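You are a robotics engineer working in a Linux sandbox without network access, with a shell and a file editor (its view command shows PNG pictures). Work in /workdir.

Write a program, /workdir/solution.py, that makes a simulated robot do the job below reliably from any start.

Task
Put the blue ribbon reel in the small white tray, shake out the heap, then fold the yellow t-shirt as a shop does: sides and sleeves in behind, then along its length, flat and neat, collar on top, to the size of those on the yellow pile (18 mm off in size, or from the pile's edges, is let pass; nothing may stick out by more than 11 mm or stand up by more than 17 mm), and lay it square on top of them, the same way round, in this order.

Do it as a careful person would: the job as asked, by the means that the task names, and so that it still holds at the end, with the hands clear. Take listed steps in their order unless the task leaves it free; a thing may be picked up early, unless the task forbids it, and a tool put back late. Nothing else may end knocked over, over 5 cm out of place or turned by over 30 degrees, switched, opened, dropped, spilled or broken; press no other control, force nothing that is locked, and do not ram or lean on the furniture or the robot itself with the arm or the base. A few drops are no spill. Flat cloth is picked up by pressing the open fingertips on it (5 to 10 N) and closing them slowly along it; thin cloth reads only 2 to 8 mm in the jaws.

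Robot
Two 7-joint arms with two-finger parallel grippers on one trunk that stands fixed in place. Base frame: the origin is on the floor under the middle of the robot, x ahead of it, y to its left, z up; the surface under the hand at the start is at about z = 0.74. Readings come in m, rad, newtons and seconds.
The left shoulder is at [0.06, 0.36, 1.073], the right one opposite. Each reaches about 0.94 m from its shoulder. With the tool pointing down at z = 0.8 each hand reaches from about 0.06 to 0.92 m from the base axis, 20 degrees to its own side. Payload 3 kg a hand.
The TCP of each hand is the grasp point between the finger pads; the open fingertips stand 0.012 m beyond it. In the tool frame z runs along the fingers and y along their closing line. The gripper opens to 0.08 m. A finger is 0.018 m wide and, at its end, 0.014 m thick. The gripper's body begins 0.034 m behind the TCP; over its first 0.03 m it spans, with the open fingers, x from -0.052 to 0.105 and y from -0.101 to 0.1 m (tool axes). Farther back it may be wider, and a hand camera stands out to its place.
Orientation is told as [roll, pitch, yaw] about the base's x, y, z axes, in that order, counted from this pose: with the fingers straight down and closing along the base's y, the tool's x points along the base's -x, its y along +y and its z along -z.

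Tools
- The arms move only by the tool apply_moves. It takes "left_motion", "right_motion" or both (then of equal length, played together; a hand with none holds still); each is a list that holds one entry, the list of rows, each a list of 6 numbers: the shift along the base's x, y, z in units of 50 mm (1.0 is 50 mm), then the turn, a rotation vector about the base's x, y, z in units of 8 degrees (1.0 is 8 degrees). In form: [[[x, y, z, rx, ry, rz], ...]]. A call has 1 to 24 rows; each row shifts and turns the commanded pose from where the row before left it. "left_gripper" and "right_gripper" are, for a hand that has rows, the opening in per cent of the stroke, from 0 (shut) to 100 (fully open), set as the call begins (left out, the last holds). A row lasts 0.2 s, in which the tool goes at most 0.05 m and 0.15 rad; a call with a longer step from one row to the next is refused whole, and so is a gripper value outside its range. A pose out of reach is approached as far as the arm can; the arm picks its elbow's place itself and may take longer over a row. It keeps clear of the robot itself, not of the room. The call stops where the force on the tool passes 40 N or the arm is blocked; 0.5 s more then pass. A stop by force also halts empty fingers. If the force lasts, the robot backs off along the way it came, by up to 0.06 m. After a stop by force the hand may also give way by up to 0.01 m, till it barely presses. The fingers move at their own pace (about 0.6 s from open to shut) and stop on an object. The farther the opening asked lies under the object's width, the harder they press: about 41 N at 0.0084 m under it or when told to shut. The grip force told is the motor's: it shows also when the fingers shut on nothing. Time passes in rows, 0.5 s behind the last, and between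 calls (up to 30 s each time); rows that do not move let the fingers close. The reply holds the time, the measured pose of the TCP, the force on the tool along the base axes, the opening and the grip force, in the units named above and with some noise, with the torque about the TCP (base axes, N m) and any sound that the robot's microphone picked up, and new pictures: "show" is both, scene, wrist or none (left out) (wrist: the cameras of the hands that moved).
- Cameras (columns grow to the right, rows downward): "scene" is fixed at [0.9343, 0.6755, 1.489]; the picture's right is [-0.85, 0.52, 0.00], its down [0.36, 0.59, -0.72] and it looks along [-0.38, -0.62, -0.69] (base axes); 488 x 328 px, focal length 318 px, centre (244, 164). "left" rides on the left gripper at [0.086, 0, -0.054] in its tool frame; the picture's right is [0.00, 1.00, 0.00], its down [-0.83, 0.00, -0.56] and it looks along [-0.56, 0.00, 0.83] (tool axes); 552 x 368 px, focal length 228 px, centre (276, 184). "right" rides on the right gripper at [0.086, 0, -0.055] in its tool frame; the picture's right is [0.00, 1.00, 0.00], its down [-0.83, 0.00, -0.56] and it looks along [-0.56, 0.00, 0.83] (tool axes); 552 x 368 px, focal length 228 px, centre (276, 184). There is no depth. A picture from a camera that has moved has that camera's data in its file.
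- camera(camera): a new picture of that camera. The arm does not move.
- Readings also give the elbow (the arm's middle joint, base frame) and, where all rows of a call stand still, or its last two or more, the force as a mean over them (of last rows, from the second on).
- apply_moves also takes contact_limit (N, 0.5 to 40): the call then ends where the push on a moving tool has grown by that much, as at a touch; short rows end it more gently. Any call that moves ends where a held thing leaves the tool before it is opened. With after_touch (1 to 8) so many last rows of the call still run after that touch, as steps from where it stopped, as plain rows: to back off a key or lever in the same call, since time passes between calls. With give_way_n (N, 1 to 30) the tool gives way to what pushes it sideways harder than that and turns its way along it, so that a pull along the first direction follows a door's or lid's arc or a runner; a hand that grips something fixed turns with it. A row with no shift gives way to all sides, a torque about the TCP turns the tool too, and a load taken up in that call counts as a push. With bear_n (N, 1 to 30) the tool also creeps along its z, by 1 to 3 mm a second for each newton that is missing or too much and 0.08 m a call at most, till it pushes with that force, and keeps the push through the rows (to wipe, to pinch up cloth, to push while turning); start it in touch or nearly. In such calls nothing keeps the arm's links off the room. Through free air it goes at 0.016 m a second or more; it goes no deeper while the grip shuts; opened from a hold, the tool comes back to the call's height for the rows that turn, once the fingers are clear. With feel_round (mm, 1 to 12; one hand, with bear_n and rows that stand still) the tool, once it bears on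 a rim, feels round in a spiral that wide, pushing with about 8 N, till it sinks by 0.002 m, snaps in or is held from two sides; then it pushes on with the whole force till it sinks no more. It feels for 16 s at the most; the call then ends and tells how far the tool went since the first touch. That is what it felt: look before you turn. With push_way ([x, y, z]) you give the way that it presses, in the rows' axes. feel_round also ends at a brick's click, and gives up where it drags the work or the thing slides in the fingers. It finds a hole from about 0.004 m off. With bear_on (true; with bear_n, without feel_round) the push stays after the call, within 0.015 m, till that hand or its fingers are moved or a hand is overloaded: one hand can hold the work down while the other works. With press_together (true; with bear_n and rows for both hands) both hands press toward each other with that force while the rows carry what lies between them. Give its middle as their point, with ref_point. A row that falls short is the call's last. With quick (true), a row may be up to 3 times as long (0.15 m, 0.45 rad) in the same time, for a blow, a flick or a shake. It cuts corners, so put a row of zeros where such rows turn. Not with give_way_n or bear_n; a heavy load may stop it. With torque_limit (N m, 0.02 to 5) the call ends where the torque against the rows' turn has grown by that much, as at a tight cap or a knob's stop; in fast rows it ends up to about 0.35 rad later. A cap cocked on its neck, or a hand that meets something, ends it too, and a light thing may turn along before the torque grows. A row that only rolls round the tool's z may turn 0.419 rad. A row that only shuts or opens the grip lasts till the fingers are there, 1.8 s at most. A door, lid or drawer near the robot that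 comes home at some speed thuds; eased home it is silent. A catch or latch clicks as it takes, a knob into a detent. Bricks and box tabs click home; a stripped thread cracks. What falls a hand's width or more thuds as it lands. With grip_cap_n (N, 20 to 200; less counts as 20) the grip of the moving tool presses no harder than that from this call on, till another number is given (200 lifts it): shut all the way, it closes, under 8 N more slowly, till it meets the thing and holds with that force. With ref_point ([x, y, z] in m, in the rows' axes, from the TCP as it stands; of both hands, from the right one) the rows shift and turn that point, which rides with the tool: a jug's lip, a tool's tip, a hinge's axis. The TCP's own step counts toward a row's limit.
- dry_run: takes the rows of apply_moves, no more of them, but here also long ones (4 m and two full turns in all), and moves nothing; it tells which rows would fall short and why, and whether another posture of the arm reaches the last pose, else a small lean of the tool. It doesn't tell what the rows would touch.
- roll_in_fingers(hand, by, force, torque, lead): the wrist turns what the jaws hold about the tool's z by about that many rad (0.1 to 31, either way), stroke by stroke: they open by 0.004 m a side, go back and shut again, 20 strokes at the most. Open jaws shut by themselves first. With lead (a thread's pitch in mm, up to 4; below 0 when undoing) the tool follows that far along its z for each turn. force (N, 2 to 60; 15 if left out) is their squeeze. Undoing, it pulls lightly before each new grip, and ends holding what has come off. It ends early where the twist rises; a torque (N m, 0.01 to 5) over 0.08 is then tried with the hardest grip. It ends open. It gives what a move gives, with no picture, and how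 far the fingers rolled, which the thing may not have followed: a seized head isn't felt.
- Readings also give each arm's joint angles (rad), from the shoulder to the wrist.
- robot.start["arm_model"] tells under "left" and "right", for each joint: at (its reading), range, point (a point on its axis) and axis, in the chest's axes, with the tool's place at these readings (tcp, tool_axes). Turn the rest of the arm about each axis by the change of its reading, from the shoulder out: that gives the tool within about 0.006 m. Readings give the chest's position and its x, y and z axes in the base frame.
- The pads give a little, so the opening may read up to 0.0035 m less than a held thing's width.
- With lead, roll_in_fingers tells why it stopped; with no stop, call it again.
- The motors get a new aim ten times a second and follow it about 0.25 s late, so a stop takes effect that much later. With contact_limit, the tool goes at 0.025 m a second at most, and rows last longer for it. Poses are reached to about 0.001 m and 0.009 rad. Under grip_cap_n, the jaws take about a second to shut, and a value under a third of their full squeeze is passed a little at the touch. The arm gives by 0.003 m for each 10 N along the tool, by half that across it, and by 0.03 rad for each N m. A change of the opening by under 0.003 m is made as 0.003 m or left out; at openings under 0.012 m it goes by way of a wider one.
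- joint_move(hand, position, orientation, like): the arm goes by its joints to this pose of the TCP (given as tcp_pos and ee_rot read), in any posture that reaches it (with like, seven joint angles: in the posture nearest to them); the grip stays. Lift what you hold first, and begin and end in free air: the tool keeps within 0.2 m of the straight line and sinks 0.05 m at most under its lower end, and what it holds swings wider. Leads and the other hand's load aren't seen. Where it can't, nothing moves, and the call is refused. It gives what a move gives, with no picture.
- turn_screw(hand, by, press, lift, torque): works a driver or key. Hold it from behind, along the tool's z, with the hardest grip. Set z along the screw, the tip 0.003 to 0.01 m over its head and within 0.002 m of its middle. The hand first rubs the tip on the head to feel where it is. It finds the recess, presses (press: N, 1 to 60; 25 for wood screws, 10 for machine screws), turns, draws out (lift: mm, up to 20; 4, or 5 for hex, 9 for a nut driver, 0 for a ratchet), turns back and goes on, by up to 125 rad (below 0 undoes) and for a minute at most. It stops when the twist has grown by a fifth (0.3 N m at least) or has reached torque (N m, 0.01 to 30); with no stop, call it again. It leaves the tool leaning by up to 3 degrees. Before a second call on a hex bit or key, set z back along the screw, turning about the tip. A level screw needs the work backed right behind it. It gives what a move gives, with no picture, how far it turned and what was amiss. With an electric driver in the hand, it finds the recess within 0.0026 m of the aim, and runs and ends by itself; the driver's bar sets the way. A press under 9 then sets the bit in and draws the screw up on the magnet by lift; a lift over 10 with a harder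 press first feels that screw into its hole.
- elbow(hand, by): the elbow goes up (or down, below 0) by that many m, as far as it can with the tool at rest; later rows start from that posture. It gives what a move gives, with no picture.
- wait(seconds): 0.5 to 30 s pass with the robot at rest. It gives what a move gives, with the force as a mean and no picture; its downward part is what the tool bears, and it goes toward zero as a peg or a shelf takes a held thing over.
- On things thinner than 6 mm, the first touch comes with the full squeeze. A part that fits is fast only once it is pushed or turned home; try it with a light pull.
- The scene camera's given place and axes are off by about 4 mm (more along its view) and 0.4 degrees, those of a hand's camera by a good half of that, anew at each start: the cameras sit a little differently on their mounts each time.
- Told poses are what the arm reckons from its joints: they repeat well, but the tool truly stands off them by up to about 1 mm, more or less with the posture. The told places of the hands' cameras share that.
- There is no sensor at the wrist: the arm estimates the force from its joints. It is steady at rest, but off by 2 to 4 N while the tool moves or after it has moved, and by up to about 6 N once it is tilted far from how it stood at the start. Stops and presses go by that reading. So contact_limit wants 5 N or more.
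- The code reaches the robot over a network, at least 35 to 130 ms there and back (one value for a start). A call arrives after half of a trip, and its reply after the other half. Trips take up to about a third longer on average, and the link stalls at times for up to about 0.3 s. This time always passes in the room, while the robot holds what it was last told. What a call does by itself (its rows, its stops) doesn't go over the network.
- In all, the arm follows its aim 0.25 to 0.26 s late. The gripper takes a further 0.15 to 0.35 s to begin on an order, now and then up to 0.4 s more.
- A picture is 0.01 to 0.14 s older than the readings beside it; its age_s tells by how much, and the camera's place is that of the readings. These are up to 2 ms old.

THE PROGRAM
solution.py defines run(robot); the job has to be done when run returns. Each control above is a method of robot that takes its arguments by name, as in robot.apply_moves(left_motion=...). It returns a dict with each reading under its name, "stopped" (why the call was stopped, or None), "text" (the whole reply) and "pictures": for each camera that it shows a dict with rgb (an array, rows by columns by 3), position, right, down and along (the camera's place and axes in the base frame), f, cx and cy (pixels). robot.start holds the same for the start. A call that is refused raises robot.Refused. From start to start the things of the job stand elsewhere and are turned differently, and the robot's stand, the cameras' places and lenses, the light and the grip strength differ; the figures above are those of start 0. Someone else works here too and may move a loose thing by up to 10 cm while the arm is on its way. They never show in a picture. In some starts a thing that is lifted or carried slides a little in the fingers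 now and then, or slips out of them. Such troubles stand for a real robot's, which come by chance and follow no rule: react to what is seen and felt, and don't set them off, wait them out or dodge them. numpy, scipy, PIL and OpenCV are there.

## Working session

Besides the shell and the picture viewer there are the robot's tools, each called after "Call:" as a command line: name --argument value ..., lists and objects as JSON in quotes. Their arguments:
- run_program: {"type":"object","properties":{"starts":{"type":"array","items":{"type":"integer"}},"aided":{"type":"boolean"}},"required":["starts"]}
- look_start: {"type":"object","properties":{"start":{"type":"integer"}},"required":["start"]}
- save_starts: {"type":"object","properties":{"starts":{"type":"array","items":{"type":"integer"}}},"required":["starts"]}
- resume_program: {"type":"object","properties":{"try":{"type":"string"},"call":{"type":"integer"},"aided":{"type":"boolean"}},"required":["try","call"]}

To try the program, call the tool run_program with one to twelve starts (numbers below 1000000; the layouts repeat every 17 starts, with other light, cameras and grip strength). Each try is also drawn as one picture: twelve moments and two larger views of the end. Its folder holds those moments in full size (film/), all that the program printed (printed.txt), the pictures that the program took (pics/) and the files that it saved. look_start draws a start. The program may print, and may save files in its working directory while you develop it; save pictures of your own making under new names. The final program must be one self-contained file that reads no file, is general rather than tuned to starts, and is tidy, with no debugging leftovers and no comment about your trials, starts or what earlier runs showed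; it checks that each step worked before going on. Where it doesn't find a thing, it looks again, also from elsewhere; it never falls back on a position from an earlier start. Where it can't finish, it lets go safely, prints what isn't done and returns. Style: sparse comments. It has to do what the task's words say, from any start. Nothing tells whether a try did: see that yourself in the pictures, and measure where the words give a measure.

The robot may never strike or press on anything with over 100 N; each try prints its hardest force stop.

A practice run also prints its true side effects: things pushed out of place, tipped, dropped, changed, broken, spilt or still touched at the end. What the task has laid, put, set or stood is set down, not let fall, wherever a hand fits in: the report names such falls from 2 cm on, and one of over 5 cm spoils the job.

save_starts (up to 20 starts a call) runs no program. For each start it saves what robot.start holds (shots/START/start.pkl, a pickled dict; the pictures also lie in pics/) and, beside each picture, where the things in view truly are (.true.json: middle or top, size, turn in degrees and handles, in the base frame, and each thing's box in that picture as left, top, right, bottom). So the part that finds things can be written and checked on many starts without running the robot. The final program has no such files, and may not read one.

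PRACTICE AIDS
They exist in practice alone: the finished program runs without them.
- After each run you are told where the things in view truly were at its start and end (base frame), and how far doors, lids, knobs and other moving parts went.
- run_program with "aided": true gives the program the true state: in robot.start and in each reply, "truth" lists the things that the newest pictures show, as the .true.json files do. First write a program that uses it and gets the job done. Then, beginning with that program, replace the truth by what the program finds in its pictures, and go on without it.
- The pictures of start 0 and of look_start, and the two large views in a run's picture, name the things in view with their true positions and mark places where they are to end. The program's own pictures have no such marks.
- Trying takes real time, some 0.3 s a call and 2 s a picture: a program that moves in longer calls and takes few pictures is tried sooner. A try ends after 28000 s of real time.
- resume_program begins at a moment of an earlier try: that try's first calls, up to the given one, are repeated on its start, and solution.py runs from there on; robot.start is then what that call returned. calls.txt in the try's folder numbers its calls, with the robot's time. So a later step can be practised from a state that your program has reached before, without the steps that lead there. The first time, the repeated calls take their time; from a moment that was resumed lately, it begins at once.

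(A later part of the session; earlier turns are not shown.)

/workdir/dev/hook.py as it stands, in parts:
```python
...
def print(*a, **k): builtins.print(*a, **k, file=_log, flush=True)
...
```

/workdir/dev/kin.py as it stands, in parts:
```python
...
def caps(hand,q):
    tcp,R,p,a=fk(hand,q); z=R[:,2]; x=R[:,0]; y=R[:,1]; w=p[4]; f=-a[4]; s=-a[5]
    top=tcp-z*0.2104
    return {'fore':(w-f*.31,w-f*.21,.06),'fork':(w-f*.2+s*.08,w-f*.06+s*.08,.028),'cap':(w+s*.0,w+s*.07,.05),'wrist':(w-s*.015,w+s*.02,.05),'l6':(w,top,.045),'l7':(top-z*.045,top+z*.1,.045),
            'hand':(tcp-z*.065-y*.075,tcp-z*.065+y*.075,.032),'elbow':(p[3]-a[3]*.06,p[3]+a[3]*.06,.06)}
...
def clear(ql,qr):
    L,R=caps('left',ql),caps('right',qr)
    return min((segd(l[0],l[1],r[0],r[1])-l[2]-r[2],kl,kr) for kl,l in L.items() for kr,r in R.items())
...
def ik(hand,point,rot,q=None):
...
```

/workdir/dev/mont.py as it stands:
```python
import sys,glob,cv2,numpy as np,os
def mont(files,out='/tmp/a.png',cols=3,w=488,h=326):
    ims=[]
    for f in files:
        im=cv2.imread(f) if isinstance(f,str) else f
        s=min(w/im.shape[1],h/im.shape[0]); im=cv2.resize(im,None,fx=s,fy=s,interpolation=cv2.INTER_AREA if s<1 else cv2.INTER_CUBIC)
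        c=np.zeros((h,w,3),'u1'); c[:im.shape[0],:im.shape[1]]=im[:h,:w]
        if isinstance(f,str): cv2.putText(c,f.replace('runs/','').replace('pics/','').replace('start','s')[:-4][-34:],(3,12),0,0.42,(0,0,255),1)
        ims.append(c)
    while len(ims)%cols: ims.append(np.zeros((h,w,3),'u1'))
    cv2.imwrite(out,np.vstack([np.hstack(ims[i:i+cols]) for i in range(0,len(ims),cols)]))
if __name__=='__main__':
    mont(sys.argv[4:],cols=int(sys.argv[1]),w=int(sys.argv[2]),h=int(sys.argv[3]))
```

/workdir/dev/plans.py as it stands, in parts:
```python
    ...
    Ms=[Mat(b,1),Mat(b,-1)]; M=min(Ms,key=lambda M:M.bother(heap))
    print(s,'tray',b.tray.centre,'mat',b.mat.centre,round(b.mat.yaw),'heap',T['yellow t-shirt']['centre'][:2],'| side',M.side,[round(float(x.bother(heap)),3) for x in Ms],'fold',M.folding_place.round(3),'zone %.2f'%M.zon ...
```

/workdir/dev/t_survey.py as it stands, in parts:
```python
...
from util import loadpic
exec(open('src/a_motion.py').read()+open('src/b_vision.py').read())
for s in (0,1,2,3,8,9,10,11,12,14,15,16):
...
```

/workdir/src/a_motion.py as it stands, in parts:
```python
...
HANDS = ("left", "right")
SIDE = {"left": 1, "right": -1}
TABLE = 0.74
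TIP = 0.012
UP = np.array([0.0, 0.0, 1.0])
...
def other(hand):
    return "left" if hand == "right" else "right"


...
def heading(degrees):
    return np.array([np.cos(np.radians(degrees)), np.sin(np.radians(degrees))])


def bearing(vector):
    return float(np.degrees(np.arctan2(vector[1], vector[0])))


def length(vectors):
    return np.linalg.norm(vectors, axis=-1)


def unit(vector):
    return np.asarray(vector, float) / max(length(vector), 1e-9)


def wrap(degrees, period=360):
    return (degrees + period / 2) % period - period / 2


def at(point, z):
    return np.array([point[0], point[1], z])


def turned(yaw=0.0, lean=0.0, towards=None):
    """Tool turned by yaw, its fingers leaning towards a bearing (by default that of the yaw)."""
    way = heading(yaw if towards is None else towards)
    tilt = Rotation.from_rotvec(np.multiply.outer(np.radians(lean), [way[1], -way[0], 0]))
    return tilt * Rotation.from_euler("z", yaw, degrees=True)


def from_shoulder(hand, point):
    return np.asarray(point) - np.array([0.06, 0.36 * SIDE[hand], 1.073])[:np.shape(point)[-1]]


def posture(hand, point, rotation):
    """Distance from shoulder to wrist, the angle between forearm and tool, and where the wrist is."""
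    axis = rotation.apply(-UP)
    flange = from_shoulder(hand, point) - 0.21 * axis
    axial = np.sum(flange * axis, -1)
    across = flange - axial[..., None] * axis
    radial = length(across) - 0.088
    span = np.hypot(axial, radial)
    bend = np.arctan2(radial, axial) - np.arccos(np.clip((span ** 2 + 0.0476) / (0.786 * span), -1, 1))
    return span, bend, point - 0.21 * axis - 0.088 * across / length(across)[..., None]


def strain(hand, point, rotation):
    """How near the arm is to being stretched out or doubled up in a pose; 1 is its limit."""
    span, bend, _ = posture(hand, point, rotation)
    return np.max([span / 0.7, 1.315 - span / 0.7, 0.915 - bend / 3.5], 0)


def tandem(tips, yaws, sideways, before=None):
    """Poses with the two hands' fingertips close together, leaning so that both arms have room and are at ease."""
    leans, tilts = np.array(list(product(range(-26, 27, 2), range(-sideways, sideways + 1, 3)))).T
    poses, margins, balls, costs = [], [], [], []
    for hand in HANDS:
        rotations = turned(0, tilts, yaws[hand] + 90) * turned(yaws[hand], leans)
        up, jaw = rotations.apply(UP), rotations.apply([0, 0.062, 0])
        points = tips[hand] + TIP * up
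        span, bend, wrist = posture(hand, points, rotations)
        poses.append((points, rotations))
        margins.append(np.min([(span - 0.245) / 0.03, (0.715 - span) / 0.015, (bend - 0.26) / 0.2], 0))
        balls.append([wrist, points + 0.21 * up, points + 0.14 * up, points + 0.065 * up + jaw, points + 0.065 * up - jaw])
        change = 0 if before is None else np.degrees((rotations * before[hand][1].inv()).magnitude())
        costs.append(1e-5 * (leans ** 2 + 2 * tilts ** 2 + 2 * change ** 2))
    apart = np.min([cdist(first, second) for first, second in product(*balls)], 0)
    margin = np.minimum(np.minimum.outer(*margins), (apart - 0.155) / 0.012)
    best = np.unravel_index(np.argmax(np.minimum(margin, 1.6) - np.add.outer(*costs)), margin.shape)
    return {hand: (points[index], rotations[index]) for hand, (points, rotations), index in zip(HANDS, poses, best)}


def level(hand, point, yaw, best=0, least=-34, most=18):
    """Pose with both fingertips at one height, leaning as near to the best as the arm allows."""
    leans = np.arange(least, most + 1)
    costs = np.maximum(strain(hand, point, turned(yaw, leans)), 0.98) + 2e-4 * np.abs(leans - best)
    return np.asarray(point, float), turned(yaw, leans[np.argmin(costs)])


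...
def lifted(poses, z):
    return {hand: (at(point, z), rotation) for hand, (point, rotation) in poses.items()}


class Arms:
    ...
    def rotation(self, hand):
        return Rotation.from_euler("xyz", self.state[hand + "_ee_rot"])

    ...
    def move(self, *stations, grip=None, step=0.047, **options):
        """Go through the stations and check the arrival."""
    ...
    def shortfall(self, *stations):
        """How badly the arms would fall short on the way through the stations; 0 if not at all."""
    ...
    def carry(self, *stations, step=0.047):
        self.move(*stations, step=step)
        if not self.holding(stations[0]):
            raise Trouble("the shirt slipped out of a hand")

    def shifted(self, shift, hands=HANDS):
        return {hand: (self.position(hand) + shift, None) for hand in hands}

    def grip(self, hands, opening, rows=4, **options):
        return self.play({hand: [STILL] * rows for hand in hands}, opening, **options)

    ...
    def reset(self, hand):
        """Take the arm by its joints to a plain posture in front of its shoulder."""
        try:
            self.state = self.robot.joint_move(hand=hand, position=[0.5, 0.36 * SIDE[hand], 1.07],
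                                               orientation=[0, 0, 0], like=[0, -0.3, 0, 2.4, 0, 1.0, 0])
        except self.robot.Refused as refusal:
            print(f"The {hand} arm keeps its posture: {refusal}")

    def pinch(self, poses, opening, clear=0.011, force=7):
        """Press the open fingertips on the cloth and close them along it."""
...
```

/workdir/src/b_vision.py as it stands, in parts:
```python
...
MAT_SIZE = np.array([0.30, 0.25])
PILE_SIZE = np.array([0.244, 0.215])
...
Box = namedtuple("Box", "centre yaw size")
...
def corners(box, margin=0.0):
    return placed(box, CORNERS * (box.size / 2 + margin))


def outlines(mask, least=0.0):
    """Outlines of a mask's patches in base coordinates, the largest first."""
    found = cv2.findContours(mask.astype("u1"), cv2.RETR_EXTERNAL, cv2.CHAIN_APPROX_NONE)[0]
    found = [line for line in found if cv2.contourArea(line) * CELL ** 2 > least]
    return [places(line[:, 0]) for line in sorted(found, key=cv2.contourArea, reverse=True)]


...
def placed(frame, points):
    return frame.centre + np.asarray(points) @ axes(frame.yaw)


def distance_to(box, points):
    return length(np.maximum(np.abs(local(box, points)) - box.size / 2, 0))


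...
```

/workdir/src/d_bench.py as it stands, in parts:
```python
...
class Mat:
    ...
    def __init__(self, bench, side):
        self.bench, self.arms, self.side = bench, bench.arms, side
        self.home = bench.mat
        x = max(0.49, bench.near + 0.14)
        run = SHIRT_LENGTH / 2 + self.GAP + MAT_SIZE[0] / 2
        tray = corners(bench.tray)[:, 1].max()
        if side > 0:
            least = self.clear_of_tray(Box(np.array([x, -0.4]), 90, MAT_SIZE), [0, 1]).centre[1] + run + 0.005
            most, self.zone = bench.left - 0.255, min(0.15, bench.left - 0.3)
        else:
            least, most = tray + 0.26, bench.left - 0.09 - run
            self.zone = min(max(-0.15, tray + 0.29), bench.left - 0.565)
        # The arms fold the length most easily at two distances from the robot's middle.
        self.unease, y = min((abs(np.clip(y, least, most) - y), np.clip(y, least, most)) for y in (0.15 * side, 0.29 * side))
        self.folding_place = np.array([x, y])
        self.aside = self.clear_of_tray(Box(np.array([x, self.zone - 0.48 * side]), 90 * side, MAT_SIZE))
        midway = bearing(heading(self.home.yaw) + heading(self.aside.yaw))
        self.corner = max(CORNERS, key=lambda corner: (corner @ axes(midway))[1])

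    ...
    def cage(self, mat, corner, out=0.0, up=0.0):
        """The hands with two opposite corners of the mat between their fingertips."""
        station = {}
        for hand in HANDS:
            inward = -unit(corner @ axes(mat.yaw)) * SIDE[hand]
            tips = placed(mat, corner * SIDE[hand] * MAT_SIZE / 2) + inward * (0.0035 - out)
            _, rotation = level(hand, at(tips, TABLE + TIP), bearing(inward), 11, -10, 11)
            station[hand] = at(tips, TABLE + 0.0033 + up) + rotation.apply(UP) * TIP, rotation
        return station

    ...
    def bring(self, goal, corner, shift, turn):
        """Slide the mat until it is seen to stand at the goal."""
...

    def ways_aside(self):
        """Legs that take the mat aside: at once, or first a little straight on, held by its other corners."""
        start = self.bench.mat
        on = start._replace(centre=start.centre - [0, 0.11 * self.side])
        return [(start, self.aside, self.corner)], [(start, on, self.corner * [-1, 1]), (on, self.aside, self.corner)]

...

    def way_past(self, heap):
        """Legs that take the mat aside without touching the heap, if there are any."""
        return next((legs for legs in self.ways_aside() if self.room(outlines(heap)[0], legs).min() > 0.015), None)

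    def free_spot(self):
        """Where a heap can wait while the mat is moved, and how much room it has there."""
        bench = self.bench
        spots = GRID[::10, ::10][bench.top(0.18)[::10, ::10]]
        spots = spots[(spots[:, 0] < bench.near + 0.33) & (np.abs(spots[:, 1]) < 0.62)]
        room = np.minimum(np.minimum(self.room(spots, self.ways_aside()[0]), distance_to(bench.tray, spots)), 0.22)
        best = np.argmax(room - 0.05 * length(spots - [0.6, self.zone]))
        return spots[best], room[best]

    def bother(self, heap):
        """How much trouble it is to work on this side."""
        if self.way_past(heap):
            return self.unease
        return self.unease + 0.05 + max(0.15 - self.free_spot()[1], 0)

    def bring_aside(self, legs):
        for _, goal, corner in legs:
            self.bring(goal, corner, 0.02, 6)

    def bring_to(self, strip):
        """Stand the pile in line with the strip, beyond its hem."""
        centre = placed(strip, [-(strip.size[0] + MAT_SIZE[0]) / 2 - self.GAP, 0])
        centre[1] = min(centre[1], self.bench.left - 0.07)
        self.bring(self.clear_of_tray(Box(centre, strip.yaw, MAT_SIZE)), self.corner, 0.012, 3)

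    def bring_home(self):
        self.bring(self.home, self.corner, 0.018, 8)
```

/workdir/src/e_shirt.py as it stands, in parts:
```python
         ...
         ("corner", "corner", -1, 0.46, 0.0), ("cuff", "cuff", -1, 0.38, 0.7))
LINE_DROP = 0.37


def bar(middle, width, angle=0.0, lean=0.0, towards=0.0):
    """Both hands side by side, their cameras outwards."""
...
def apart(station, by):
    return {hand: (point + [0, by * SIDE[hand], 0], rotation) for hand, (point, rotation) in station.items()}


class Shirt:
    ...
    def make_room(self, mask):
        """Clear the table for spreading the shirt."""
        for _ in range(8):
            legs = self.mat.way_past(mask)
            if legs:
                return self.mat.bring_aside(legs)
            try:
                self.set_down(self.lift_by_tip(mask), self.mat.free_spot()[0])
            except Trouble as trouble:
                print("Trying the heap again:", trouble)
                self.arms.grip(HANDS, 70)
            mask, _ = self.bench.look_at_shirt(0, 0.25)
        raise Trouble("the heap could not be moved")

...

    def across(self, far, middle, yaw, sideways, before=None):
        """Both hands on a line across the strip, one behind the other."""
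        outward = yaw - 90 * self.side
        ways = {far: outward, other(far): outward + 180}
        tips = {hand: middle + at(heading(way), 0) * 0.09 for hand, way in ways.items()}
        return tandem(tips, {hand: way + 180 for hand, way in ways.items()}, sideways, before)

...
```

```bash
cd /workdir && sed -i "s/f=-a\[4\]; s=-a\[5\]/f=a[4]*np.sign(a[4]@(w-p[3])); s=a[5]/" dev/kin.py && python3 dev/kin.py | cut -c1-75; python3 - <<'EOF'
import pickle,numpy as np
np.set_printoptions(precision=2,suppress=True,linewidth=220)
for t,s in pickle.load(open('/workdir/runs/032_start0/rec.pkl','rb')): print(t,np.array(s['left_joint angles']),np.array(s['right_joint angles']))
EOF
cat > /tmp/t.py <<'EOF'
exec(open('/workdir/dev/off.py').read())
import kin
np.set_printoptions(precision=3,suppress=True,linewidth=220)
ql,_=kin.ik('left',np.array([0.401, 0.18, 0.876]),Rotation.from_euler('xyz',[0,4,2],degrees=True)); qr,_=kin.ik('right',np.array([0.582, 0.158, 0.87]),Rotation.from_euler('xyz',[-1,-15,-178],degrees=True))
print(kin.clear(ql,qr))
EOF
python3 /tmp/t.py
```

```text
((0.465, 0.183, 20, 8, 0.1), 'stop') -0.001 l7 fork err 0.001 [ 0.43 -0.17 
((0.465, 0.183, 28, 8, 0.1), 'pinch') 0.001 cap cap err 0.001 [ 0.39  0.36 
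((0.465, 0.183, 28, 8, 0.1), 'stop') 0.075 l7 cap err 0.000 [ 0.57  0.03  0
((0.465, 0.183, 20, 0, 0.1), 'pinch') -0.020 cap cap err 0.000 [ 0.3   0.37
((0.465, 0.183, 20, 0, 0.1), 0) 0.011 l7 cap err 0.000 [ 0.25 -0.38 -0.    
((0.465, 0.183, 20, 0, 0.1), 1) 0.046 l7 cap err 0.001 [ 0.83  0.14  0.    
((0.465, 0.183, 20, 0, 0.1), 2) -0.005 cap cap err 0.001 [ 1.18  0.98  0.  
((0.465, 0.183, 28, 0, 0.1), 'pinch') 0.075 l7 cap err 0.001 [ 0.38  0.36  
((0.465, 0.183, 28, 0, 0.1), 0) 0.023 l7 cap err 0.000 [ 0.25 -0.38 -0.    
((0.465, 0.183, 28, 0, 0.1), 1) 0.072 l7 cap err 0.001 [ 0.83  0.15  0.    
((0.465, 0.183, 28, 0, 0.1), 2) 0.055 cap cap err 0.001 [ 1.19  0.96  0.   
((0.465, 0.183, 20, 16, 0.1), 'pinch') 0.051 l7 cap err 0.001 [ 0.29  0.37 
((0.465, 0.183, 20, 16, 0.1), 'stop') 0.063 cap hand err 0.001 [ 0.54 -0.01
((0.51, 0.183, 20, 8, 0.1), 'pinch') 0.039 l7 cap err 0.001 [ 0.35  0.41 -0
((0.51, 0.183, 20, 8, 0.1), 0) 0.030 l7 cap err 0.000 [ 0.23 -0.27 -0.    2
((0.51, 0.183, 20, 8, 0.1), 1) 0.051 l7 cap err 0.000 [ 0.77  0.2  -0.    2
((0.51, 0.183, 20, 8, 0.1), 2) 0.029 cap cap err 0.001 [ 1.11  0.98  0.    
((0.51, 0.183, 28, 8, 0.1), 'pinch') 0.064 l7 cap err 0.001 [ 0.36  0.4  -0
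((0.51, 0.183, 28, 8, 0.1), 0) 0.045 hand cap err 0.001 [ 0.24 -0.27 -0.   
((0.51, 0.183, 28, 8, 0.1), 1) 0.079 l7 cap err 0.000 [ 0.73  0.2  -0.    2
((0.51, 0.183, 28, 8, 0.1), 2) 0.076 l7 fork err 0.001 [ 1.12  0.96  0.    
((0.51, 0.183, 28, 0, 0.1), 'stop') 0.021 cap cap err 0.001 [ 0.31  0.14  0
((0.51, 0.13, 28, 8, 0.1), 'pinch') 0.077 l7 cap err 0.000 [ 0.42  0.43  0.
((0.51, 0.13, 28, 8, 0.1), 0) 0.071 l7 cap err 0.000 [ 0.33 -0.22  0.    2.
((0.51, 0.13, 28, 8, 0.1), 1) 0.072 cap cap err 0.001 [ 0.82  0.28  0.    2
((0.51, 0.13, 28, 8, 0.1), 2) 0.046 cap cap err 0.001 [ 1.16  1.12  0.    1
((0.54, 0.183, 28, 8, 0.1), 'pinch') 0.056 l7 cap err 0.001 [ 0.32  0.43 -0
((0.54, 0.183, 28, 8, 0.1), 0) 0.039 hand cap err 0.001 [ 0.4  -0.14 -0.   
((0.54, 0.183, 28, 8, 0.1), 1) 0.092 l7 cap err 0.001 [ 0.7   0.25 -0.    2
((0.54, 0.183, 28, 8, 0.1), 2) 0.068 l7 fork err 0.001 [ 1.08  1.02  0.    
((0.51, 0.235, 28, 8, 0.1), 'stop') 0.025 cap cap err 0.001 [ 0.14  0.09  0
((0.465, 0.183, 20, 8, 0.1), 'stop') [ 0.36 -0.18  0.08  2.96 -0.25  0.22  0.68] [-1.96 -0.98  2.54  1.2   0.64  1.27 -2.61]
((0.465, 0.183, 28, 8, 0.1), 'pinch') [-0.74  0.65  0.99  2.69 -2.04  0.62  2.07] [ 0.54  1.13  0.4   1.17 -0.29  1.03 -2.24]
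((0.465, 0.183, 28, 8, 0.1), 'stop') [-1.23  0.42  1.32  2.82 -1.45  0.33  1.46] [ 0.51  1.1   0.51  1.06 -0.18  1.15 -2.3 ]
((0.465, 0.183, 20, 0, 0.1), 'pinch') [ 0.04  0.38  0.25  2.62 -1.7   0.14  1.95] [ 0.68  1.1   0.2   1.15 -0.07  1.03 -2.32]
((0.465, 0.183, 20, 0, 0.1), 0) [ 0.14 -0.39  0.13  2.98 -0.01  0.48  0.27] [ 0.59  1.03  0.55  1.04 -0.43  1.01 -2.08]
((0.465, 0.183, 20, 0, 0.1), 1) [ 0.21  0.17  0.59  2.53 -0.59  0.41  1.34] [ 0.02  0.64  0.66  1.84 -0.34  0.94 -2.32]
((0.465, 0.183, 20, 0, 0.1), 2) [ 0.87  1.05  0.48  1.17 -0.69  1.01  1.49] [-0.56  0.39  0.57  2.29 -0.32  0.71 -2.88]
((0.465, 0.183, 28, 0, 0.1), 'pinch') [-1.77 -0.59  2.32  2.85 -0.53 -0.45  1.21] [ 0.49  1.16  0.5   1.14 -0.39  1.06 -2.19]
((0.465, 0.183, 28, 0, 0.1), 0) [-2.    0.65  2.07  2.91 -0.97  0.79  0.93] [ 0.56  1.05  0.57  1.03 -0.37  1.01 -2.13]
((0.465, 0.183, 28, 0, 0.1), 1) [-1.44 -0.21  2.33  2.57 -0.14  0.28  1.04] [ 0.06  0.65  0.61  1.8  -0.25  1.01 -2.38]
((0.465, 0.183, 28, 0, 0.1), 2) [-1.73 -0.99  2.81  1.24  0.06  0.86  1.2 ] [-0.47  0.41  0.49  2.24 -0.26  0.8  -2.93]
((0.465, 0.183, 20, 16, 0.1), 'pinch') [-2.31 -0.37  2.88  2.85 -0.01 -0.2   0.6 ] [ 0.45  1.18  0.57  1.14 -0.47  1.09 -2.15]
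((0.465, 0.183, 20, 16, 0.1), 'stop') [-2.13 -0.38  2.19  2.61 -1.88 -0.57  2.08] [ 0.37  1.18  0.77  1.04 -0.3   1.14 -2.3 ]
((0.51, 0.183, 20, 8, 0.1), 'pinch') [-1.81 -0.67  2.29  2.74 -0.62 -0.46  1.28] [ 0.65  1.11  0.22  1.14 -0.27  0.89 -2.22]
((0.51, 0.183, 20, 8, 0.1), 0) [-2.    0.52  1.94  2.88 -1.11  0.41  0.97] [ 0.69  1.02  0.3   1.03 -0.26  0.81 -2.18]
((0.51, 0.183, 20, 8, 0.1), 1) [-0.17  0.33  0.84  2.46 -0.8   0.32  1.39] [ 0.2   0.64  0.4   1.75 -0.03  0.88 -2.6 ]
((0.51, 0.183, 20, 8, 0.1), 2) [ 0.7   1.1   0.64  1.19 -0.86  0.89  1.52] [-0.28  0.45  0.28  2.13  0.02  0.75 -3.19]
((0.51, 0.183, 28, 8, 0.1), 'pinch') [-1.81 -0.67  2.32  2.76 -0.49 -0.48  1.17] [ 0.52  1.21  0.45  1.03 -0.43  1.02 -2.21]
((0.51, 0.183, 28, 8, 0.1), 0) [-1.99  0.53  1.92  2.88 -1.12  0.42  0.98] [ 0.53  1.08  0.55  1.02 -0.39  0.83 -2.18]
((0.51, 0.183, 28, 8, 0.1), 1) [-1.51 -0.3   2.4   2.52  0.53  0.16  0.44] [-0.01  0.74  0.65  1.7  -0.22  0.97 -2.49]
((0.51, 0.183, 28, 8, 0.1), 2) [-1.58 -1.1   2.49  1.25  0.57  0.76  0.92] [-0.58  0.55  0.59  2.06 -0.21  0.88 -3.03]
((0.51, 0.183, 28, 0, 0.1), 'stop') [-2.54 -0.15  2.85  2.64 -1.75  0.09  2.06] [ 0.4   1.21  0.67  1.03 -0.64  1.13 -2.13]
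((0.51, 0.13, 28, 8, 0.1), 'pinch') [-1.97 -0.52  2.52  2.67 -0.51 -0.23  1.18] [ 0.3   1.22  0.67  1.14 -0.56  1.13 -2.21]
((0.51, 0.13, 28, 8, 0.1), 0) [-1.82  0.46  1.9   2.85 -1.32  0.35  1.31] [ 0.39  1.09  0.74  1.03 -0.54  1.1  -2.15]
((0.51, 0.13, 28, 8, 0.1), 1) [-0.1   0.47  0.89  2.31 -1.08  0.46  1.67] [-0.3   0.79  0.88  1.79 -0.42  1.   -2.43]
((0.51, 0.13, 28, 8, 0.1), 2) [ 0.84  1.23  0.62  0.96 -1.17  0.89  1.71] [-0.96  0.62  0.85  2.16 -0.51  0.72 -2.92]
((0.54, 0.183, 28, 8, 0.1), 'pinch') [-2.   -0.6   2.48  2.72 -0.29 -0.43  0.92] [ 0.31  1.36  0.83  1.   -0.91  1.01 -2.08]
((0.54, 0.183, 28, 8, 0.1), 0) [-2.55  0.17  2.8   2.96  0.34 -0.09 -0.07] [ 0.34  1.27  0.96  0.98 -0.92  0.81 -2.04]
((0.54, 0.183, 28, 8, 0.1), 1) [-1.76 -0.3   2.58  2.46  0.38  0.17  0.51] [-0.27  1.1   1.08  1.51 -0.72  1.2  -2.26]
((0.54, 0.183, 28, 8, 0.1), 2) [-1.67 -1.14  2.52  1.15  0.53  0.78  0.91] [-0.98  0.98  1.09  1.9  -0.79  1.14 -2.68]
((0.51, 0.235, 28, 8, 0.1), 'stop') [-2.6  -0.11  2.74  2.68 -1.91  0.02  2.06] [ 0.52  1.14  0.53  1.04 -0.48  0.95 -2.15]
(np.float64(0.007788571605120805), 'l7', 'fork')
```

```bash
cd /workdir && python3 - <<'EOF'
p='src/a_motion.py'; s=open(p).read()
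a=s.index('def posture('); b=s.index('def level(')
new='''def posture(hand, point, rotation):
    """Distance from shoulder to wrist, and the angle between forearm and tool."""
    axis = rotation.apply(-UP)
    flange = from_shoulder(hand, point) - 0.21 * axis
    axial = np.sum(flange * axis, -1)
    radial = length(flange - axial[..., None] * axis) - 0.088
    span = np.hypot(axial, radial)
    return span, np.arctan2(radial, axial) - elbow_angle(span)


def elbow_angle(span):
    return np.arccos(np.clip((span ** 2 + 0.0476) / (0.786 * span), -1, 1))


def strain(hand, point, rotation):
    """How near the arm is to being stretched out or doubled up in a pose; 1 is its limit."""
    span, bend = posture(hand, point, rotation)
    return np.max([span / 0.7, 1.315 - span / 0.7, 0.915 - bend / 3.5], 0)


def bulk(hand, points, rotations):
    """Balls (centres, radius) that cover forearm and hand in each of the poses, with the elbow up."""
    up, jaw = rotations.apply(UP), rotations.apply([0, 0.075, 0])
    flange = forearm = from_shoulder(hand, points) + 0.21 * up
    for _ in range(4):
        left = unit(np.cross(up, forearm))
        wrist = flange + 0.088 * np.cross(up, left)
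        slope = np.arcsin(unit(wrist)[:, 2:]) - elbow_angle(length(wrist))[:, None] - 0.21
        forearm = np.cos(slope) * unit(wrist * [1, 1, 0]) + np.sin(slope) * UP
    wrist += points - from_shoulder(hand, points)
    return ([(wrist, 0.05), (wrist + 0.05 * left, 0.045), (wrist - 0.22 * forearm, 0.06)]
            + [(wrist + 0.08 * left - back * forearm, 0.03) for back in (0.06, 0.12, 0.18)]
            + [(points + height * up, 0.045) for height in (0.12, 0.18, 0.25)]
            + [(points + 0.065 * up + part * jaw, 0.032) for part in (-1, 0, 1)])


def tandem(tips, yaws, sideways, before=None):
    """Poses with the two hands' fingertips close together, leaning so that both arms have room and are at ease."""
    poses, margins, balls, costs = [], [], [], []
    for hand in HANDS:
        leans, tilts = np.array(list(product(range(-27, 28, 3), range(-sideways[hand], sideways[hand] + 1, 4)))).T
        rotations = turned(0, tilts, yaws[hand] + 90) * turned(yaws[hand], leans)
        points = tips[hand] + TIP * rotations.apply(UP)
        span, bend = posture(hand, points, rotations)
        poses.append((points, rotations))
        margins.append(np.min([(span - 0.245) / 0.03, (0.715 - span) / 0.015, (bend - 0.26) / 0.2], 0))
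        balls.append(bulk(hand, points, rotations))
        change = 0 if before is None else np.degrees((rotations * before[hand][1].inv()).magnitude())
        costs.append(1e-4 * (leans ** 2 + tilts ** 2 + 2 * change ** 2))
    room = np.min([cdist(first, second) - one - two for (first, one), (second, two) in product(*balls)], 0)
    margin = np.minimum(np.minimum.outer(*margins), (room - 0.005) / 0.02)
    best = np.unravel_index(np.argmax(np.minimum(margin, 2) - np.add.outer(*costs)), margin.shape)
    station = {hand: (points[index], rotations[index]) for hand, (points, rotations), index in zip(HANDS, poses, best)}
    return station, margin[best]


'''
s=s[:a]+new+s[b:]
s=s.replace('''    return np.asarray(vector, float) / max(length(vector), 1e-9)''','''    return np.asarray(vector, float) / np.maximum(length(vector), 1e-9)[..., None]''').replace('def unit(vector):','def unit(vector):')
open(p,'w').write(s)
EOF
cat > dev/tmap2.py <<'EOF'
exec(open('/workdir/dev/off.py').read())
np.set_printoptions(precision=1,suppress=True,linewidth=220)
def one(x,y,z,far,sw,near_up=0):
    ways={far:0,other(far):180}
    tips={h:at([x,y],TABLE+z)+at(heading(w),0)*0.09 for h,w in ways.items()}
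    st,m=tandem(tips,{h:w+180 for h,w in ways.items()},dict(zip((other(far),far),sw)))
    return m
ys=np.arange(-.45,.46,.075)
for far in HANDS:
  for name,z,sw in (('pinch both',0,(0,0)),('pinch, near first',0,(24,0)),('pinch, far first',0,(0,24)),('apex',.16,(28,28)),('end',.08,(16,16))):
    print('far',far,name); print('   y   ',' '.join('%5.2f'%y for y in ys))
    for x in (.46,.5,.54,.58): print('  x %.2f'%x,' '.join('%5.1f'%one(x,y,z,far,sw) for y in ys))
EOF
time python3 dev/tmap2.py
```

```text
far left pinch both
   y    -0.45 -0.38 -0.30 -0.22 -0.15 -0.07  0.00  0.08  0.15  0.23  0.30  0.38  0.45
  x 0.46  -7.4  -3.1  -0.1   0.8   1.8   2.0   2.0   2.2   2.1   2.0   2.2   1.5  -3.2
  x 0.50  -8.6  -4.4  -0.8   0.8   1.4   2.0   2.1   2.2   2.1   2.2   2.1   0.7  -3.9
  x 0.54  -9.9  -5.8  -1.8   0.4   1.0   1.7   2.0   2.2   2.1   2.2   2.1  -0.2  -4.8
  x 0.58 -11.3  -7.3  -3.4  -0.1   0.7   1.5   2.1   2.0   2.3   2.2   2.1  -1.3  -5.8
far left pinch, near first
   y    -0.45 -0.38 -0.30 -0.22 -0.15 -0.07  0.00  0.08  0.15  0.23  0.30  0.38  0.45
  x 0.46  -7.4  -3.1  -0.0   1.5   2.0   2.0   2.1   2.2   2.2   2.0   2.2   2.0   0.5
  x 0.50  -8.6  -4.4  -0.5   1.0   2.0   2.1   2.1   2.1   2.3   2.2   2.1   2.0  -0.4
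  x 0.54  -9.9  -5.8  -1.8   0.6   1.7   2.0   2.0   2.1   2.1   2.2   2.1   1.9  -1.3
  x 0.58 -11.3  -7.3  -3.4   0.1   1.3   2.0   2.1   2.0   2.0   2.2   2.0   1.5  -2.4
far left pinch, far first
   y    -0.45 -0.38 -0.30 -0.22 -0.15 -0.07  0.00  0.08  0.15  0.23  0.30  0.38  0.45
  x 0.46  -4.2  -0.0   1.9   2.0   2.0   2.0   2.0   2.2   2.1   2.0   2.2   1.5  -3.2
  x 0.50  -5.5  -1.5   1.5   1.9   2.1   2.0   2.1   2.2   2.0   2.2   2.1   0.7  -3.9
  x 0.54  -6.9  -3.0   0.7   1.7   2.1   2.0   2.0   2.0   2.1   2.2   2.1  -0.2  -4.8
  x 0.58  -8.4  -4.5  -0.9   1.3   1.8   2.0   2.1   2.0   2.3   2.2   2.1  -1.3  -5.8
far left apex
   y    -0.45 -0.38 -0.30 -0.22 -0.15 -0.07  0.00  0.08  0.15  0.23  0.30  0.38  0.45
  x 0.46  -2.1   1.7   2.0   2.1   2.2   2.0   2.1   2.0   2.0   2.4   2.0   2.0   2.0
  x 0.50  -3.4   0.7   2.0   2.1   2.2   2.3   2.0   2.2   2.1   2.0   2.1   2.0   1.9
  x 0.54  -4.9  -0.8   2.0   2.2   2.0   2.2   2.2   2.1   2.1   2.0   2.1   2.0   0.9
  x 0.58  -6.4  -2.4   1.3   2.0   2.3   2.1   2.1   2.2   2.0   2.0   2.0   2.1  -0.2
far left end
   y    -0.45 -0.38 -0.30 -0.22 -0.15 -0.07  0.00  0.08  0.15  0.23  0.30  0.38  0.45
  x 0.46  -4.1   0.2   2.0   2.0   2.0   2.2   2.2   2.0   2.0   2.2   2.1   2.0   0.5
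  x 0.50  -5.4  -1.2   1.8   2.0   2.0   2.0   2.1   2.2   2.0   2.2   2.1   2.0  -0.3
  x 0.54  -6.8  -2.7   1.2   2.0   2.0   2.0   2.0   2.1   2.1   2.2   2.0   2.2  -1.3
  x 0.58  -8.3  -4.3  -0.4   1.6   2.0   2.1   2.2   2.0   2.0   2.1   2.1   2.1  -2.3
far right pinch both
   y    -0.45 -0.38 -0.30 -0.22 -0.15 -0.07  0.00  0.08  0.15  0.23  0.30  0.38  0.45
  x 0.46  -3.2   1.5   2.0   2.2   2.1   2.0   1.5   1.1   0.7  -0.3  -1.0  -3.1  -7.4
  x 0.50  -3.9   0.7   2.2   2.0   2.1   2.0   1.5   1.0   0.3  -0.7  -1.4  -4.4  -8.6
  x 0.54  -4.8  -0.2   2.2   2.2   2.1   2.0   1.4   0.7  -0.1  -0.8  -1.8  -5.8  -9.9
  x 0.58  -5.8  -1.3   2.1   2.3   2.0   1.7   0.9   0.3  -0.6  -1.2  -3.4  -7.3 -11.3
far right pinch, near first
   y    -0.45 -0.38 -0.30 -0.22 -0.15 -0.07  0.00  0.08  0.15  0.23  0.30  0.38  0.45
  x 0.46   0.5   2.1   2.0   2.2   2.2   2.1   2.1   2.0   1.5   1.0   0.4  -3.1  -7.4
  x 0.50  -0.4   2.0   2.2   2.0   2.3   2.3   2.1   1.9   1.5   0.8  -0.5  -4.4  -8.6
  x 0.54  -1.3   2.0   2.1   2.2   2.0   2.3   2.1   1.4   0.9   0.6  -1.8  -5.8  -9.9
  x 0.58  -2.4   1.5   2.2   2.3   2.0   2.2   1.7   1.2   0.7  -0.2  -3.4  -7.3 -11.3
far right pinch, far first
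   y    -0.45 -0.38 -0.30 -0.22 -0.15 -0.07  0.00  0.08  0.15  0.23  0.30  0.38  0.45
  x 0.46  -3.2   1.5   2.0   2.2   2.1   2.0   2.0   2.0   1.8   1.4   0.9  -0.0  -4.2
  x 0.50  -3.9   0.7   2.1   2.1   2.0   2.2   2.1   2.0   1.7   1.2   0.6  -1.5  -5.5
  x 0.54  -4.8  -0.2   2.1   2.1   2.1   2.0   2.1   2.0   1.4   0.8   0.1  -3.0  -6.9
  x 0.58  -5.8  -1.3   2.1   2.1   2.0   2.0   2.1   1.6   1.0   0.4  -0.9  -4.5  -8.4
far right apex
   y    -0.45 -0.38 -0.30 -0.22 -0.15 -0.07  0.00  0.08  0.15  0.23  0.30  0.38  0.45
  x 0.46   2.0   2.0   2.1   2.0   2.1   2.0   2.1   2.0   2.0   2.0   2.1   1.6  -2.1
  x 0.50   1.9   2.0   2.0   2.0   2.0   2.0   2.1   2.0   2.0   2.1   2.1   0.7  -3.4
  x 0.54   0.9   2.0   2.1   2.2   2.1   2.0   2.0   2.0   2.1   2.0   1.4  -0.8  -4.9
  x 0.58  -0.2   2.1   2.0   2.1   2.1   2.0   2.0   2.0   2.2   2.0   0.6  -2.4  -6.4
far right end
   y    -0.45 -0.38 -0.30 -0.22 -0.15 -0.07  0.00  0.08  0.15  0.23  0.30  0.38  0.45
  x 0.46   0.5   2.0   2.0   2.0   2.0   2.0   2.0   2.1   2.0   2.0   2.1   0.1  -4.1
  x 0.50  -0.3   2.1   2.1   2.1   2.2   2.1   2.0   2.0   2.1   2.0   1.2  -1.2  -5.4
  x 0.54  -1.3   2.1   2.1   2.0   2.0   2.0   2.1   2.0   2.0   1.8   0.5  -2.7  -6.8
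  x 0.58  -2.3   2.1   2.0   2.1   2.1   2.1   2.0   2.2   1.8   1.1  -0.4  -4.3  -8.3
real	0m10.636s
user	0m8.104s
sys	0m2.728s
```

```bash
cd /workdir && python3 - <<'EOF'
p='src/e_shirt.py'; s=open(p).read()
a=s.index('    def across(self')
new='''    def across(self, far, middle, yaw, sideways, before=None, raised=0.0):
        """Both hands on a line across the strip, one behind the other, and the margin that the arms have there."""
        outward = yaw - 90 * self.side
        tips = {far: middle + at(0.09 * heading(outward), raised), other(far): middle - at(0.09 * heading(outward), 0)}
        return tandem(tips, {far: outward + 180, other(far): outward}, dict(zip((far, other(far)), sideways)), before)

    def length_fold(self, strip, pile, far):
        """From the strip's middle back over the collar half, then forwards until the fold lies on the pile's."""
        end = placed(pile, [0.012 - PILE_SIZE[0] / 2, 0])
        run, turn = length(end - strip.centre), wrap(pile.yaw - strip.yaw)
        steps = [self.across(far, at(strip.centre, TABLE), strip.yaw, (0, 0))]
        in_turn = steps[0][1] < 1.5
        if in_turn:
            steps = [self.across(far, at(strip.centre, TABLE), strip.yaw, (24, 0), raised=0.022)]
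        for way, height, sideways in ((-0.005, 0.038, 24), (-0.05, 0.108, 28), (-0.1, 0.158, 28), (-0.03, 0.163, 28),
                                      (0.09, 0.148, 24), (0.18, 0.116, 20), (0.3, 0.11, 16), (run - 0.06, 0.1, 16),
                                      (run, 0.08, 16)):
            part = np.clip((way - 0.05) / 0.2, 0, 1)
            point = (1 - part) * placed(strip, [-way, 0]) + part * (end + heading(pile.yaw) * (run - way))
            steps.append(self.across(far, at(point, TABLE + height), strip.yaw + turn * part, [sideways] * 2, steps[-1][0]))
        stations, margins = zip(*steps)
        way_in = [apart(lifted(stations[0], 1.0), 0.16), apart(lifted(stations[0], 0.9), 0.13), lifted(stations[0], 0.87)]
        return Fold(min(margins) - 200 * self.arms.shortfall(*way_in, *stations), far, in_turn, way_in, stations)

    def take_middle(self, strip, fold):
        """Pinch both edges of the strip; where the arms are in each other's way, the far one first."""
        arms, far, near, poses = self.arms, fold.far, other(fold.far), fold.stations[0]
        if fold.in_turn:
            outward = strip.yaw - 90 * self.side
            first = level(far, at(strip.centre + 0.09 * heading(outward), TABLE + TIP), outward + 180, 10)
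            arms.move(fold.way_in[0], {near: fold.way_in[0][near], far: lifted({far: first}, 0.9)[far]}, grip=55)
            arms.pinch({far: first}, 55, clear=0.016)
            arms.carry({far: poses[far]}, step=0.02)
            poses = {near: poses[near]}
        arms.move(*[{hand: station[hand] for hand in poses} for station in fold.way_in], grip=55)
        arms.pinch(poses, 55, clear=0.016)

    def fold_onto_pile(self, strip):
        """Fold the strip along its length, the hem half under, and draw it onto the pile."""
        arms = self.arms
        self.mat.bring_to(strip)
        pile = self.bench.pile
        for hand in sorted(HANDS, key=lambda hand: -SIDE[hand] * self.side):
            arms.reset(hand)
        fold = max((self.length_fold(strip, pile, far) for far in HANDS), key=lambda fold: fold.merit)
        self.take_middle(strip, fold)
        arms.carry(*fold.stations[1:], step=0.028)
        arms.grip(HANDS, 40)
        onward = -0.02 * heading(pile.yaw)
        clear = arms.shifted(at(onward, 0.09))
        arms.move(arms.shifted(at(onward, 0.005)), clear, step=0.03)
        arms.move(apart(clear, 0.14))
'''
s=s[:a]+new
s=s.replace('LINE_DROP = 0.37\n','LINE_DROP = 0.37\n\nFold = namedtuple("Fold", "merit far in_turn way_in stations")\n')
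open(p,'w').write(s)

p='src/d_bench.py'; s=open(p).read()
s=s.replace('''        # The arms fold the length most easily at two distances from the robot's middle.
        self.unease, y = min((abs(np.clip(y, least, most) - y), np.clip(y, least, most)) for y in (0.15 * side, 0.29 * side))
        self.folding_place = np.array([x, y])
''','''        self.folding_place = np.array([x, np.clip(0.26 * side, least, most)])
        # Nearer to the robot's middle, the arms cannot draw the shirt all the way onto the pile.
        self.unease = 2 * max(0.15 - side * self.folding_place[1], 0)
''')
s=s.replace('''            _, rotation = level(hand, at(tips, TABLE + TIP), bearing(inward), 11, -10, 11)
''','''            _, rotation = level(hand, at(tips, TABLE + TIP), bearing(inward), 11, 5, 11)
''')
a=s.index('    def ways_aside(self):'); b=s.index('    def free_spot(self):')
s=s[:a]+'''    def routes(self, end):
        """Routes between home and an end: direct, or with a first leg on which the hands hold the other corners."""
        home = self.home
        on = home._replace(centre=home.centre - [0, 0.11 * self.side])
        veered = Box(np.array([min(end.centre[0] + 0.03, home.centre[0]), on.centre[1]]), 15 * self.side, MAT_SIZE)
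        return [[(home, end, self.corner)]] + [[(home, stop, self.corner * [-1, 1]), (stop, end, self.corner)]
                                               for stop in (on, veered)]

    def stretch(self, route):
        """How far the arms would have to go beyond their ease."""
        return max(max(strain(hand, *pose) - 0.98, 0) for start, goal, corner in route
                   for mat in (start, goal) for hand, pose in self.cage(mat, corner, 0.012).items())

    def room(self, points, route):
        """How far points lie from where the mat and the hands will pass."""
        gaps = []
        for start, goal, corner in route:
            for mat in self.way(start, goal):
                hands = placed(mat, np.outer([1, -1], corner * (MAT_SIZE / 2 + 0.01)))
                gaps += [distance_to(mat, points), cdist(points, hands).min(1) - 0.05]
        return np.min(gaps, 0)

    def route_past(self, heap):
        """A route that takes the mat aside without touching the heap, if there is one."""
        routes = self.routes(self.aside)
        easiest = min(map(self.stretch, routes))
        return next((route for route in routes
                     if self.stretch(route) <= easiest and self.room(outlines(heap)[0], route).min() > 0.015), None)

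'''+s[b:]
s=s.replace("self.room(spots, self.ways_aside()[0])","self.room(spots, min(self.routes(self.aside), key=self.stretch))")
s=s.replace("if self.way_past(heap):","if self.route_past(heap):")
s=s.replace('''    def bring_aside(self, legs):
        for _, goal, corner in legs:
''','''    def bring_aside(self, route):
        for _, goal, corner in route:
''')
s=s.replace('''        self.bring(self.home, self.corner, 0.018, 8)
''','''        for goal, _, corner in min(self.routes(self.bench.mat), key=self.stretch)[::-1]:
            self.bring(goal, corner, 0.018, 8)
''')
s=s.replace('''        room = np.minimum(np.minimum(self.room(spots, min(self.routes(self.aside), key=self.stretch)), distance_to(bench.tray, spots)), 0.22)
''','''        route = min(self.routes(self.aside), key=self.stretch)
        room = np.minimum(np.minimum(self.room(spots, route), distance_to(bench.tray, spots)), 0.22)
''')
open(p,'w').write(s)
p='src/e_shirt.py'; s=open(p).read()
s=s.replace('''            legs = self.mat.way_past(mask)
            if legs:
                return self.mat.bring_aside(legs)
''','''            route = self.mat.route_past(mask)
            if route:
                return self.mat.bring_aside(route)
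''')
open(p,'w').write(s)
p='dev/plans.py'; s=open(p).read()
s=s[:s.index('S=Shirt(b,M)')]
s=s.replace("M.ways_aside()],","M.routes(M.aside)],'stretch',[round(float(M.stretch(l)),3) for l in M.routes(M.aside)],").replace('way_past','route_past')
s=s.replace("print(s,'tray',b.tray.centre,'mat',b.mat.centre,round(b.mat.yaw),'heap',T['yellow t-shirt']['centre'][:2],","print(s,'mat',b.mat.centre,round(b.mat.yaw),")
open(p,'w').write(s)
EOF
python3 dev/plans.py
```

```text
Traceback (most recent call last):
  File "<stdin>", line 128, in <module>
ValueError: substring not found
Traceback (most recent call last):
  File "/workdir/dev/plans.py", line 13, in <module>
    print(s,'tray',b.tray.centre,'mat',b.mat.centre,round(b.mat.yaw),'heap',T['yellow t-shirt']['centre'][:2],'| side',M.side,[round(float(x.bother(heap)),3) for x in Ms],'fold',M.folding_place.round(3),'zone %.2f'%M.zone,'aside',M.aside.centre.round(3),'room',[round(float(M.room(outlines(heap)[0],l).min()),2) for l in M.ways_aside()],M.free_spot() if not M.way_past(heap) else '')
                                                                                                                                                                                                                                                                                                                                 ^^^^^^^^^^^^
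AttributeError: 'Mat' object has no attribute 'ways_aside'
```

```bash
cd /workdir && python3 - <<'EOF'
p='dev/plans.py'; s=open(p).read()
s=s[:s.index('S=Shirt(b,M)')] if 'S=Shirt(b,M)' in s else s
s=s.replace("M.ways_aside()],","M.routes(M.aside)],'stretch',[round(float(M.stretch(l)),3) for l in M.routes(M.aside)],").replace('way_past','route_past')
s=s.replace("print(s,'tray',b.tray.centre,'mat',b.mat.centre,round(b.mat.yaw),'heap',T['yellow t-shirt']['centre'][:2],","print(s,'mat',b.mat.centre,round(b.mat.yaw),")
open(p,'w').write(s)
EOF
python3 dev/plans.py; grep -n "route" src/e_shirt.py
```

```text
0 mat [0.525 0.065] -3 | side 1 [0.0, 0.094] fold [0.49 0.26] zone 0.15 aside [ 0.427 -0.33 ] room [0.07, 0.13, 0.13] stretch [0.0, 0.0, 0.004] 
1 mat [0.582 0.033] 14 | side 1 [0.0, 0.05] fold [0.49  0.225] zone 0.15 aside [ 0.49 -0.33] room [0.03, 0.1, 0.1] stretch [0.0, 0.019, 0.019] 
2 mat [0.48  0.142] 2 | side 1 [0.0, 0.158] fold [0.49 0.26] zone 0.15 aside [ 0.412 -0.33 ] room [0.02, 0.08, 0.06] stretch [0.0, 0.041, 0.041] 
3 mat [ 0.468 -0.206] 18 | side -1 [0.25, 0.05] fold [ 0.49 -0.26] zone -0.28 aside [0.49  0.195] room [0.0, -0.01, 0.0] stretch [0.0, 0.002, 0.031] (array([ 0.44, -0.54]), np.float64(0.18400040060008277))
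4 mat [0.526 0.087] 12 | side 1 [0.0, 0.095] fold [0.49 0.26] zone 0.15 aside [ 0.448 -0.33 ] room [0.04, 0.1, 0.1] stretch [0.0, 0.0, 0.0] 
5 mat [0.556 0.129] -7 | side 1 [0.0, 0.05] fold [0.49 0.26] zone 0.15 aside [ 0.454 -0.33 ] room [0.01, 0.07, 0.07] stretch [0.0, 0.0, 0.0] 
6 mat [0.537 0.222] 0 | side 1 [0.107, 0.31] fold [0.49 0.26] zone 0.15 aside [ 0.49 -0.33] room [0.01, 0.07, 0.07] stretch [0.0, 0.021, 0.021] (array([0.52, 0.44]), np.float64(0.09300000000000017))
7 mat [0.583 0.083] -10 | side 1 [0.0, 0.05] fold [0.49  0.225] zone 0.15 aside [ 0.49 -0.33] room [0.02, 0.07, 0.07] stretch [0.0, 0.0, 0.0] 
8 mat [0.469 0.182] -9 | side 1 [0.0, 0.111] fold [0.49 0.26] zone 0.15 aside [ 0.409 -0.33 ] room [0.02, 0.08, 0.08] stretch [0.0, 0.036, 0.036] 
9 mat [0.463 0.105] -4 | side -1 [0.1, 0.031] fold [ 0.49  -0.134] zone -0.10 aside [0.49  0.376] room [0.03, 0.07, 0.07] stretch [0.035, 0.059, 0.019] 
10 mat [0.621 0.025] -23 | side 1 [0.0, 0.05] fold [0.49  0.175] zone 0.13 aside [ 0.49 -0.35] room [0.05, 0.11, 0.11] stretch [0.075, 0.135, 0.0] 
11 mat [0.611 0.093] -10 | side 1 [0.0, 0.05] fold [0.49  0.225] zone 0.15 aside [ 0.49 -0.33] room [0.0, 0.06, 0.06] stretch [0.0, 0.032, 0.0] 
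12 mat [0.61  0.097] 19 | side -1 [0.117, 0.0] fold [ 0.54  -0.226] zone -0.15 aside [0.54 0.33] room [0.11, 0.06, 0.06] stretch [0.112, 0.189, 0.0] 
13 mat [0.55  0.201] -8 | side 1 [0.0, 0.081] fold [0.49 0.26] zone 0.15 aside [ 0.448 -0.33 ] room [-0.0, 0.06, 0.06] stretch [0.0, 0.0, 0.017] 
14 mat [0.546 0.091] -15 | side 1 [0.0, 0.05] fold [0.49 0.26] zone 0.15 aside [ 0.454 -0.33 ] room [0.08, 0.13, 0.13] stretch [0.0, 0.0, 0.0] 
15 mat [ 0.581 -0.152] -1 | side -1 [0.25, 0.05] fold [ 0.49 -0.26] zone -0.28 aside [0.49  0.195] room [0.0, -0.04, -0.04] stretch [0.0, 0.029, 0.029] (array([ 0.56, -0.5 ]), np.float64(0.22))
16 mat [ 0.599 -0.003] 26 | side 1 [0.0, 0.05] fold [0.49  0.225] zone 0.15 aside [ 0.49 -0.33] room [0.05, 0.11, 0.11] stretch [0.0, 0.066, 0.066] 
248:            route = self.mat.route_past(mask)
249:            if route:
250:                return self.mat.bring_aside(route)
```

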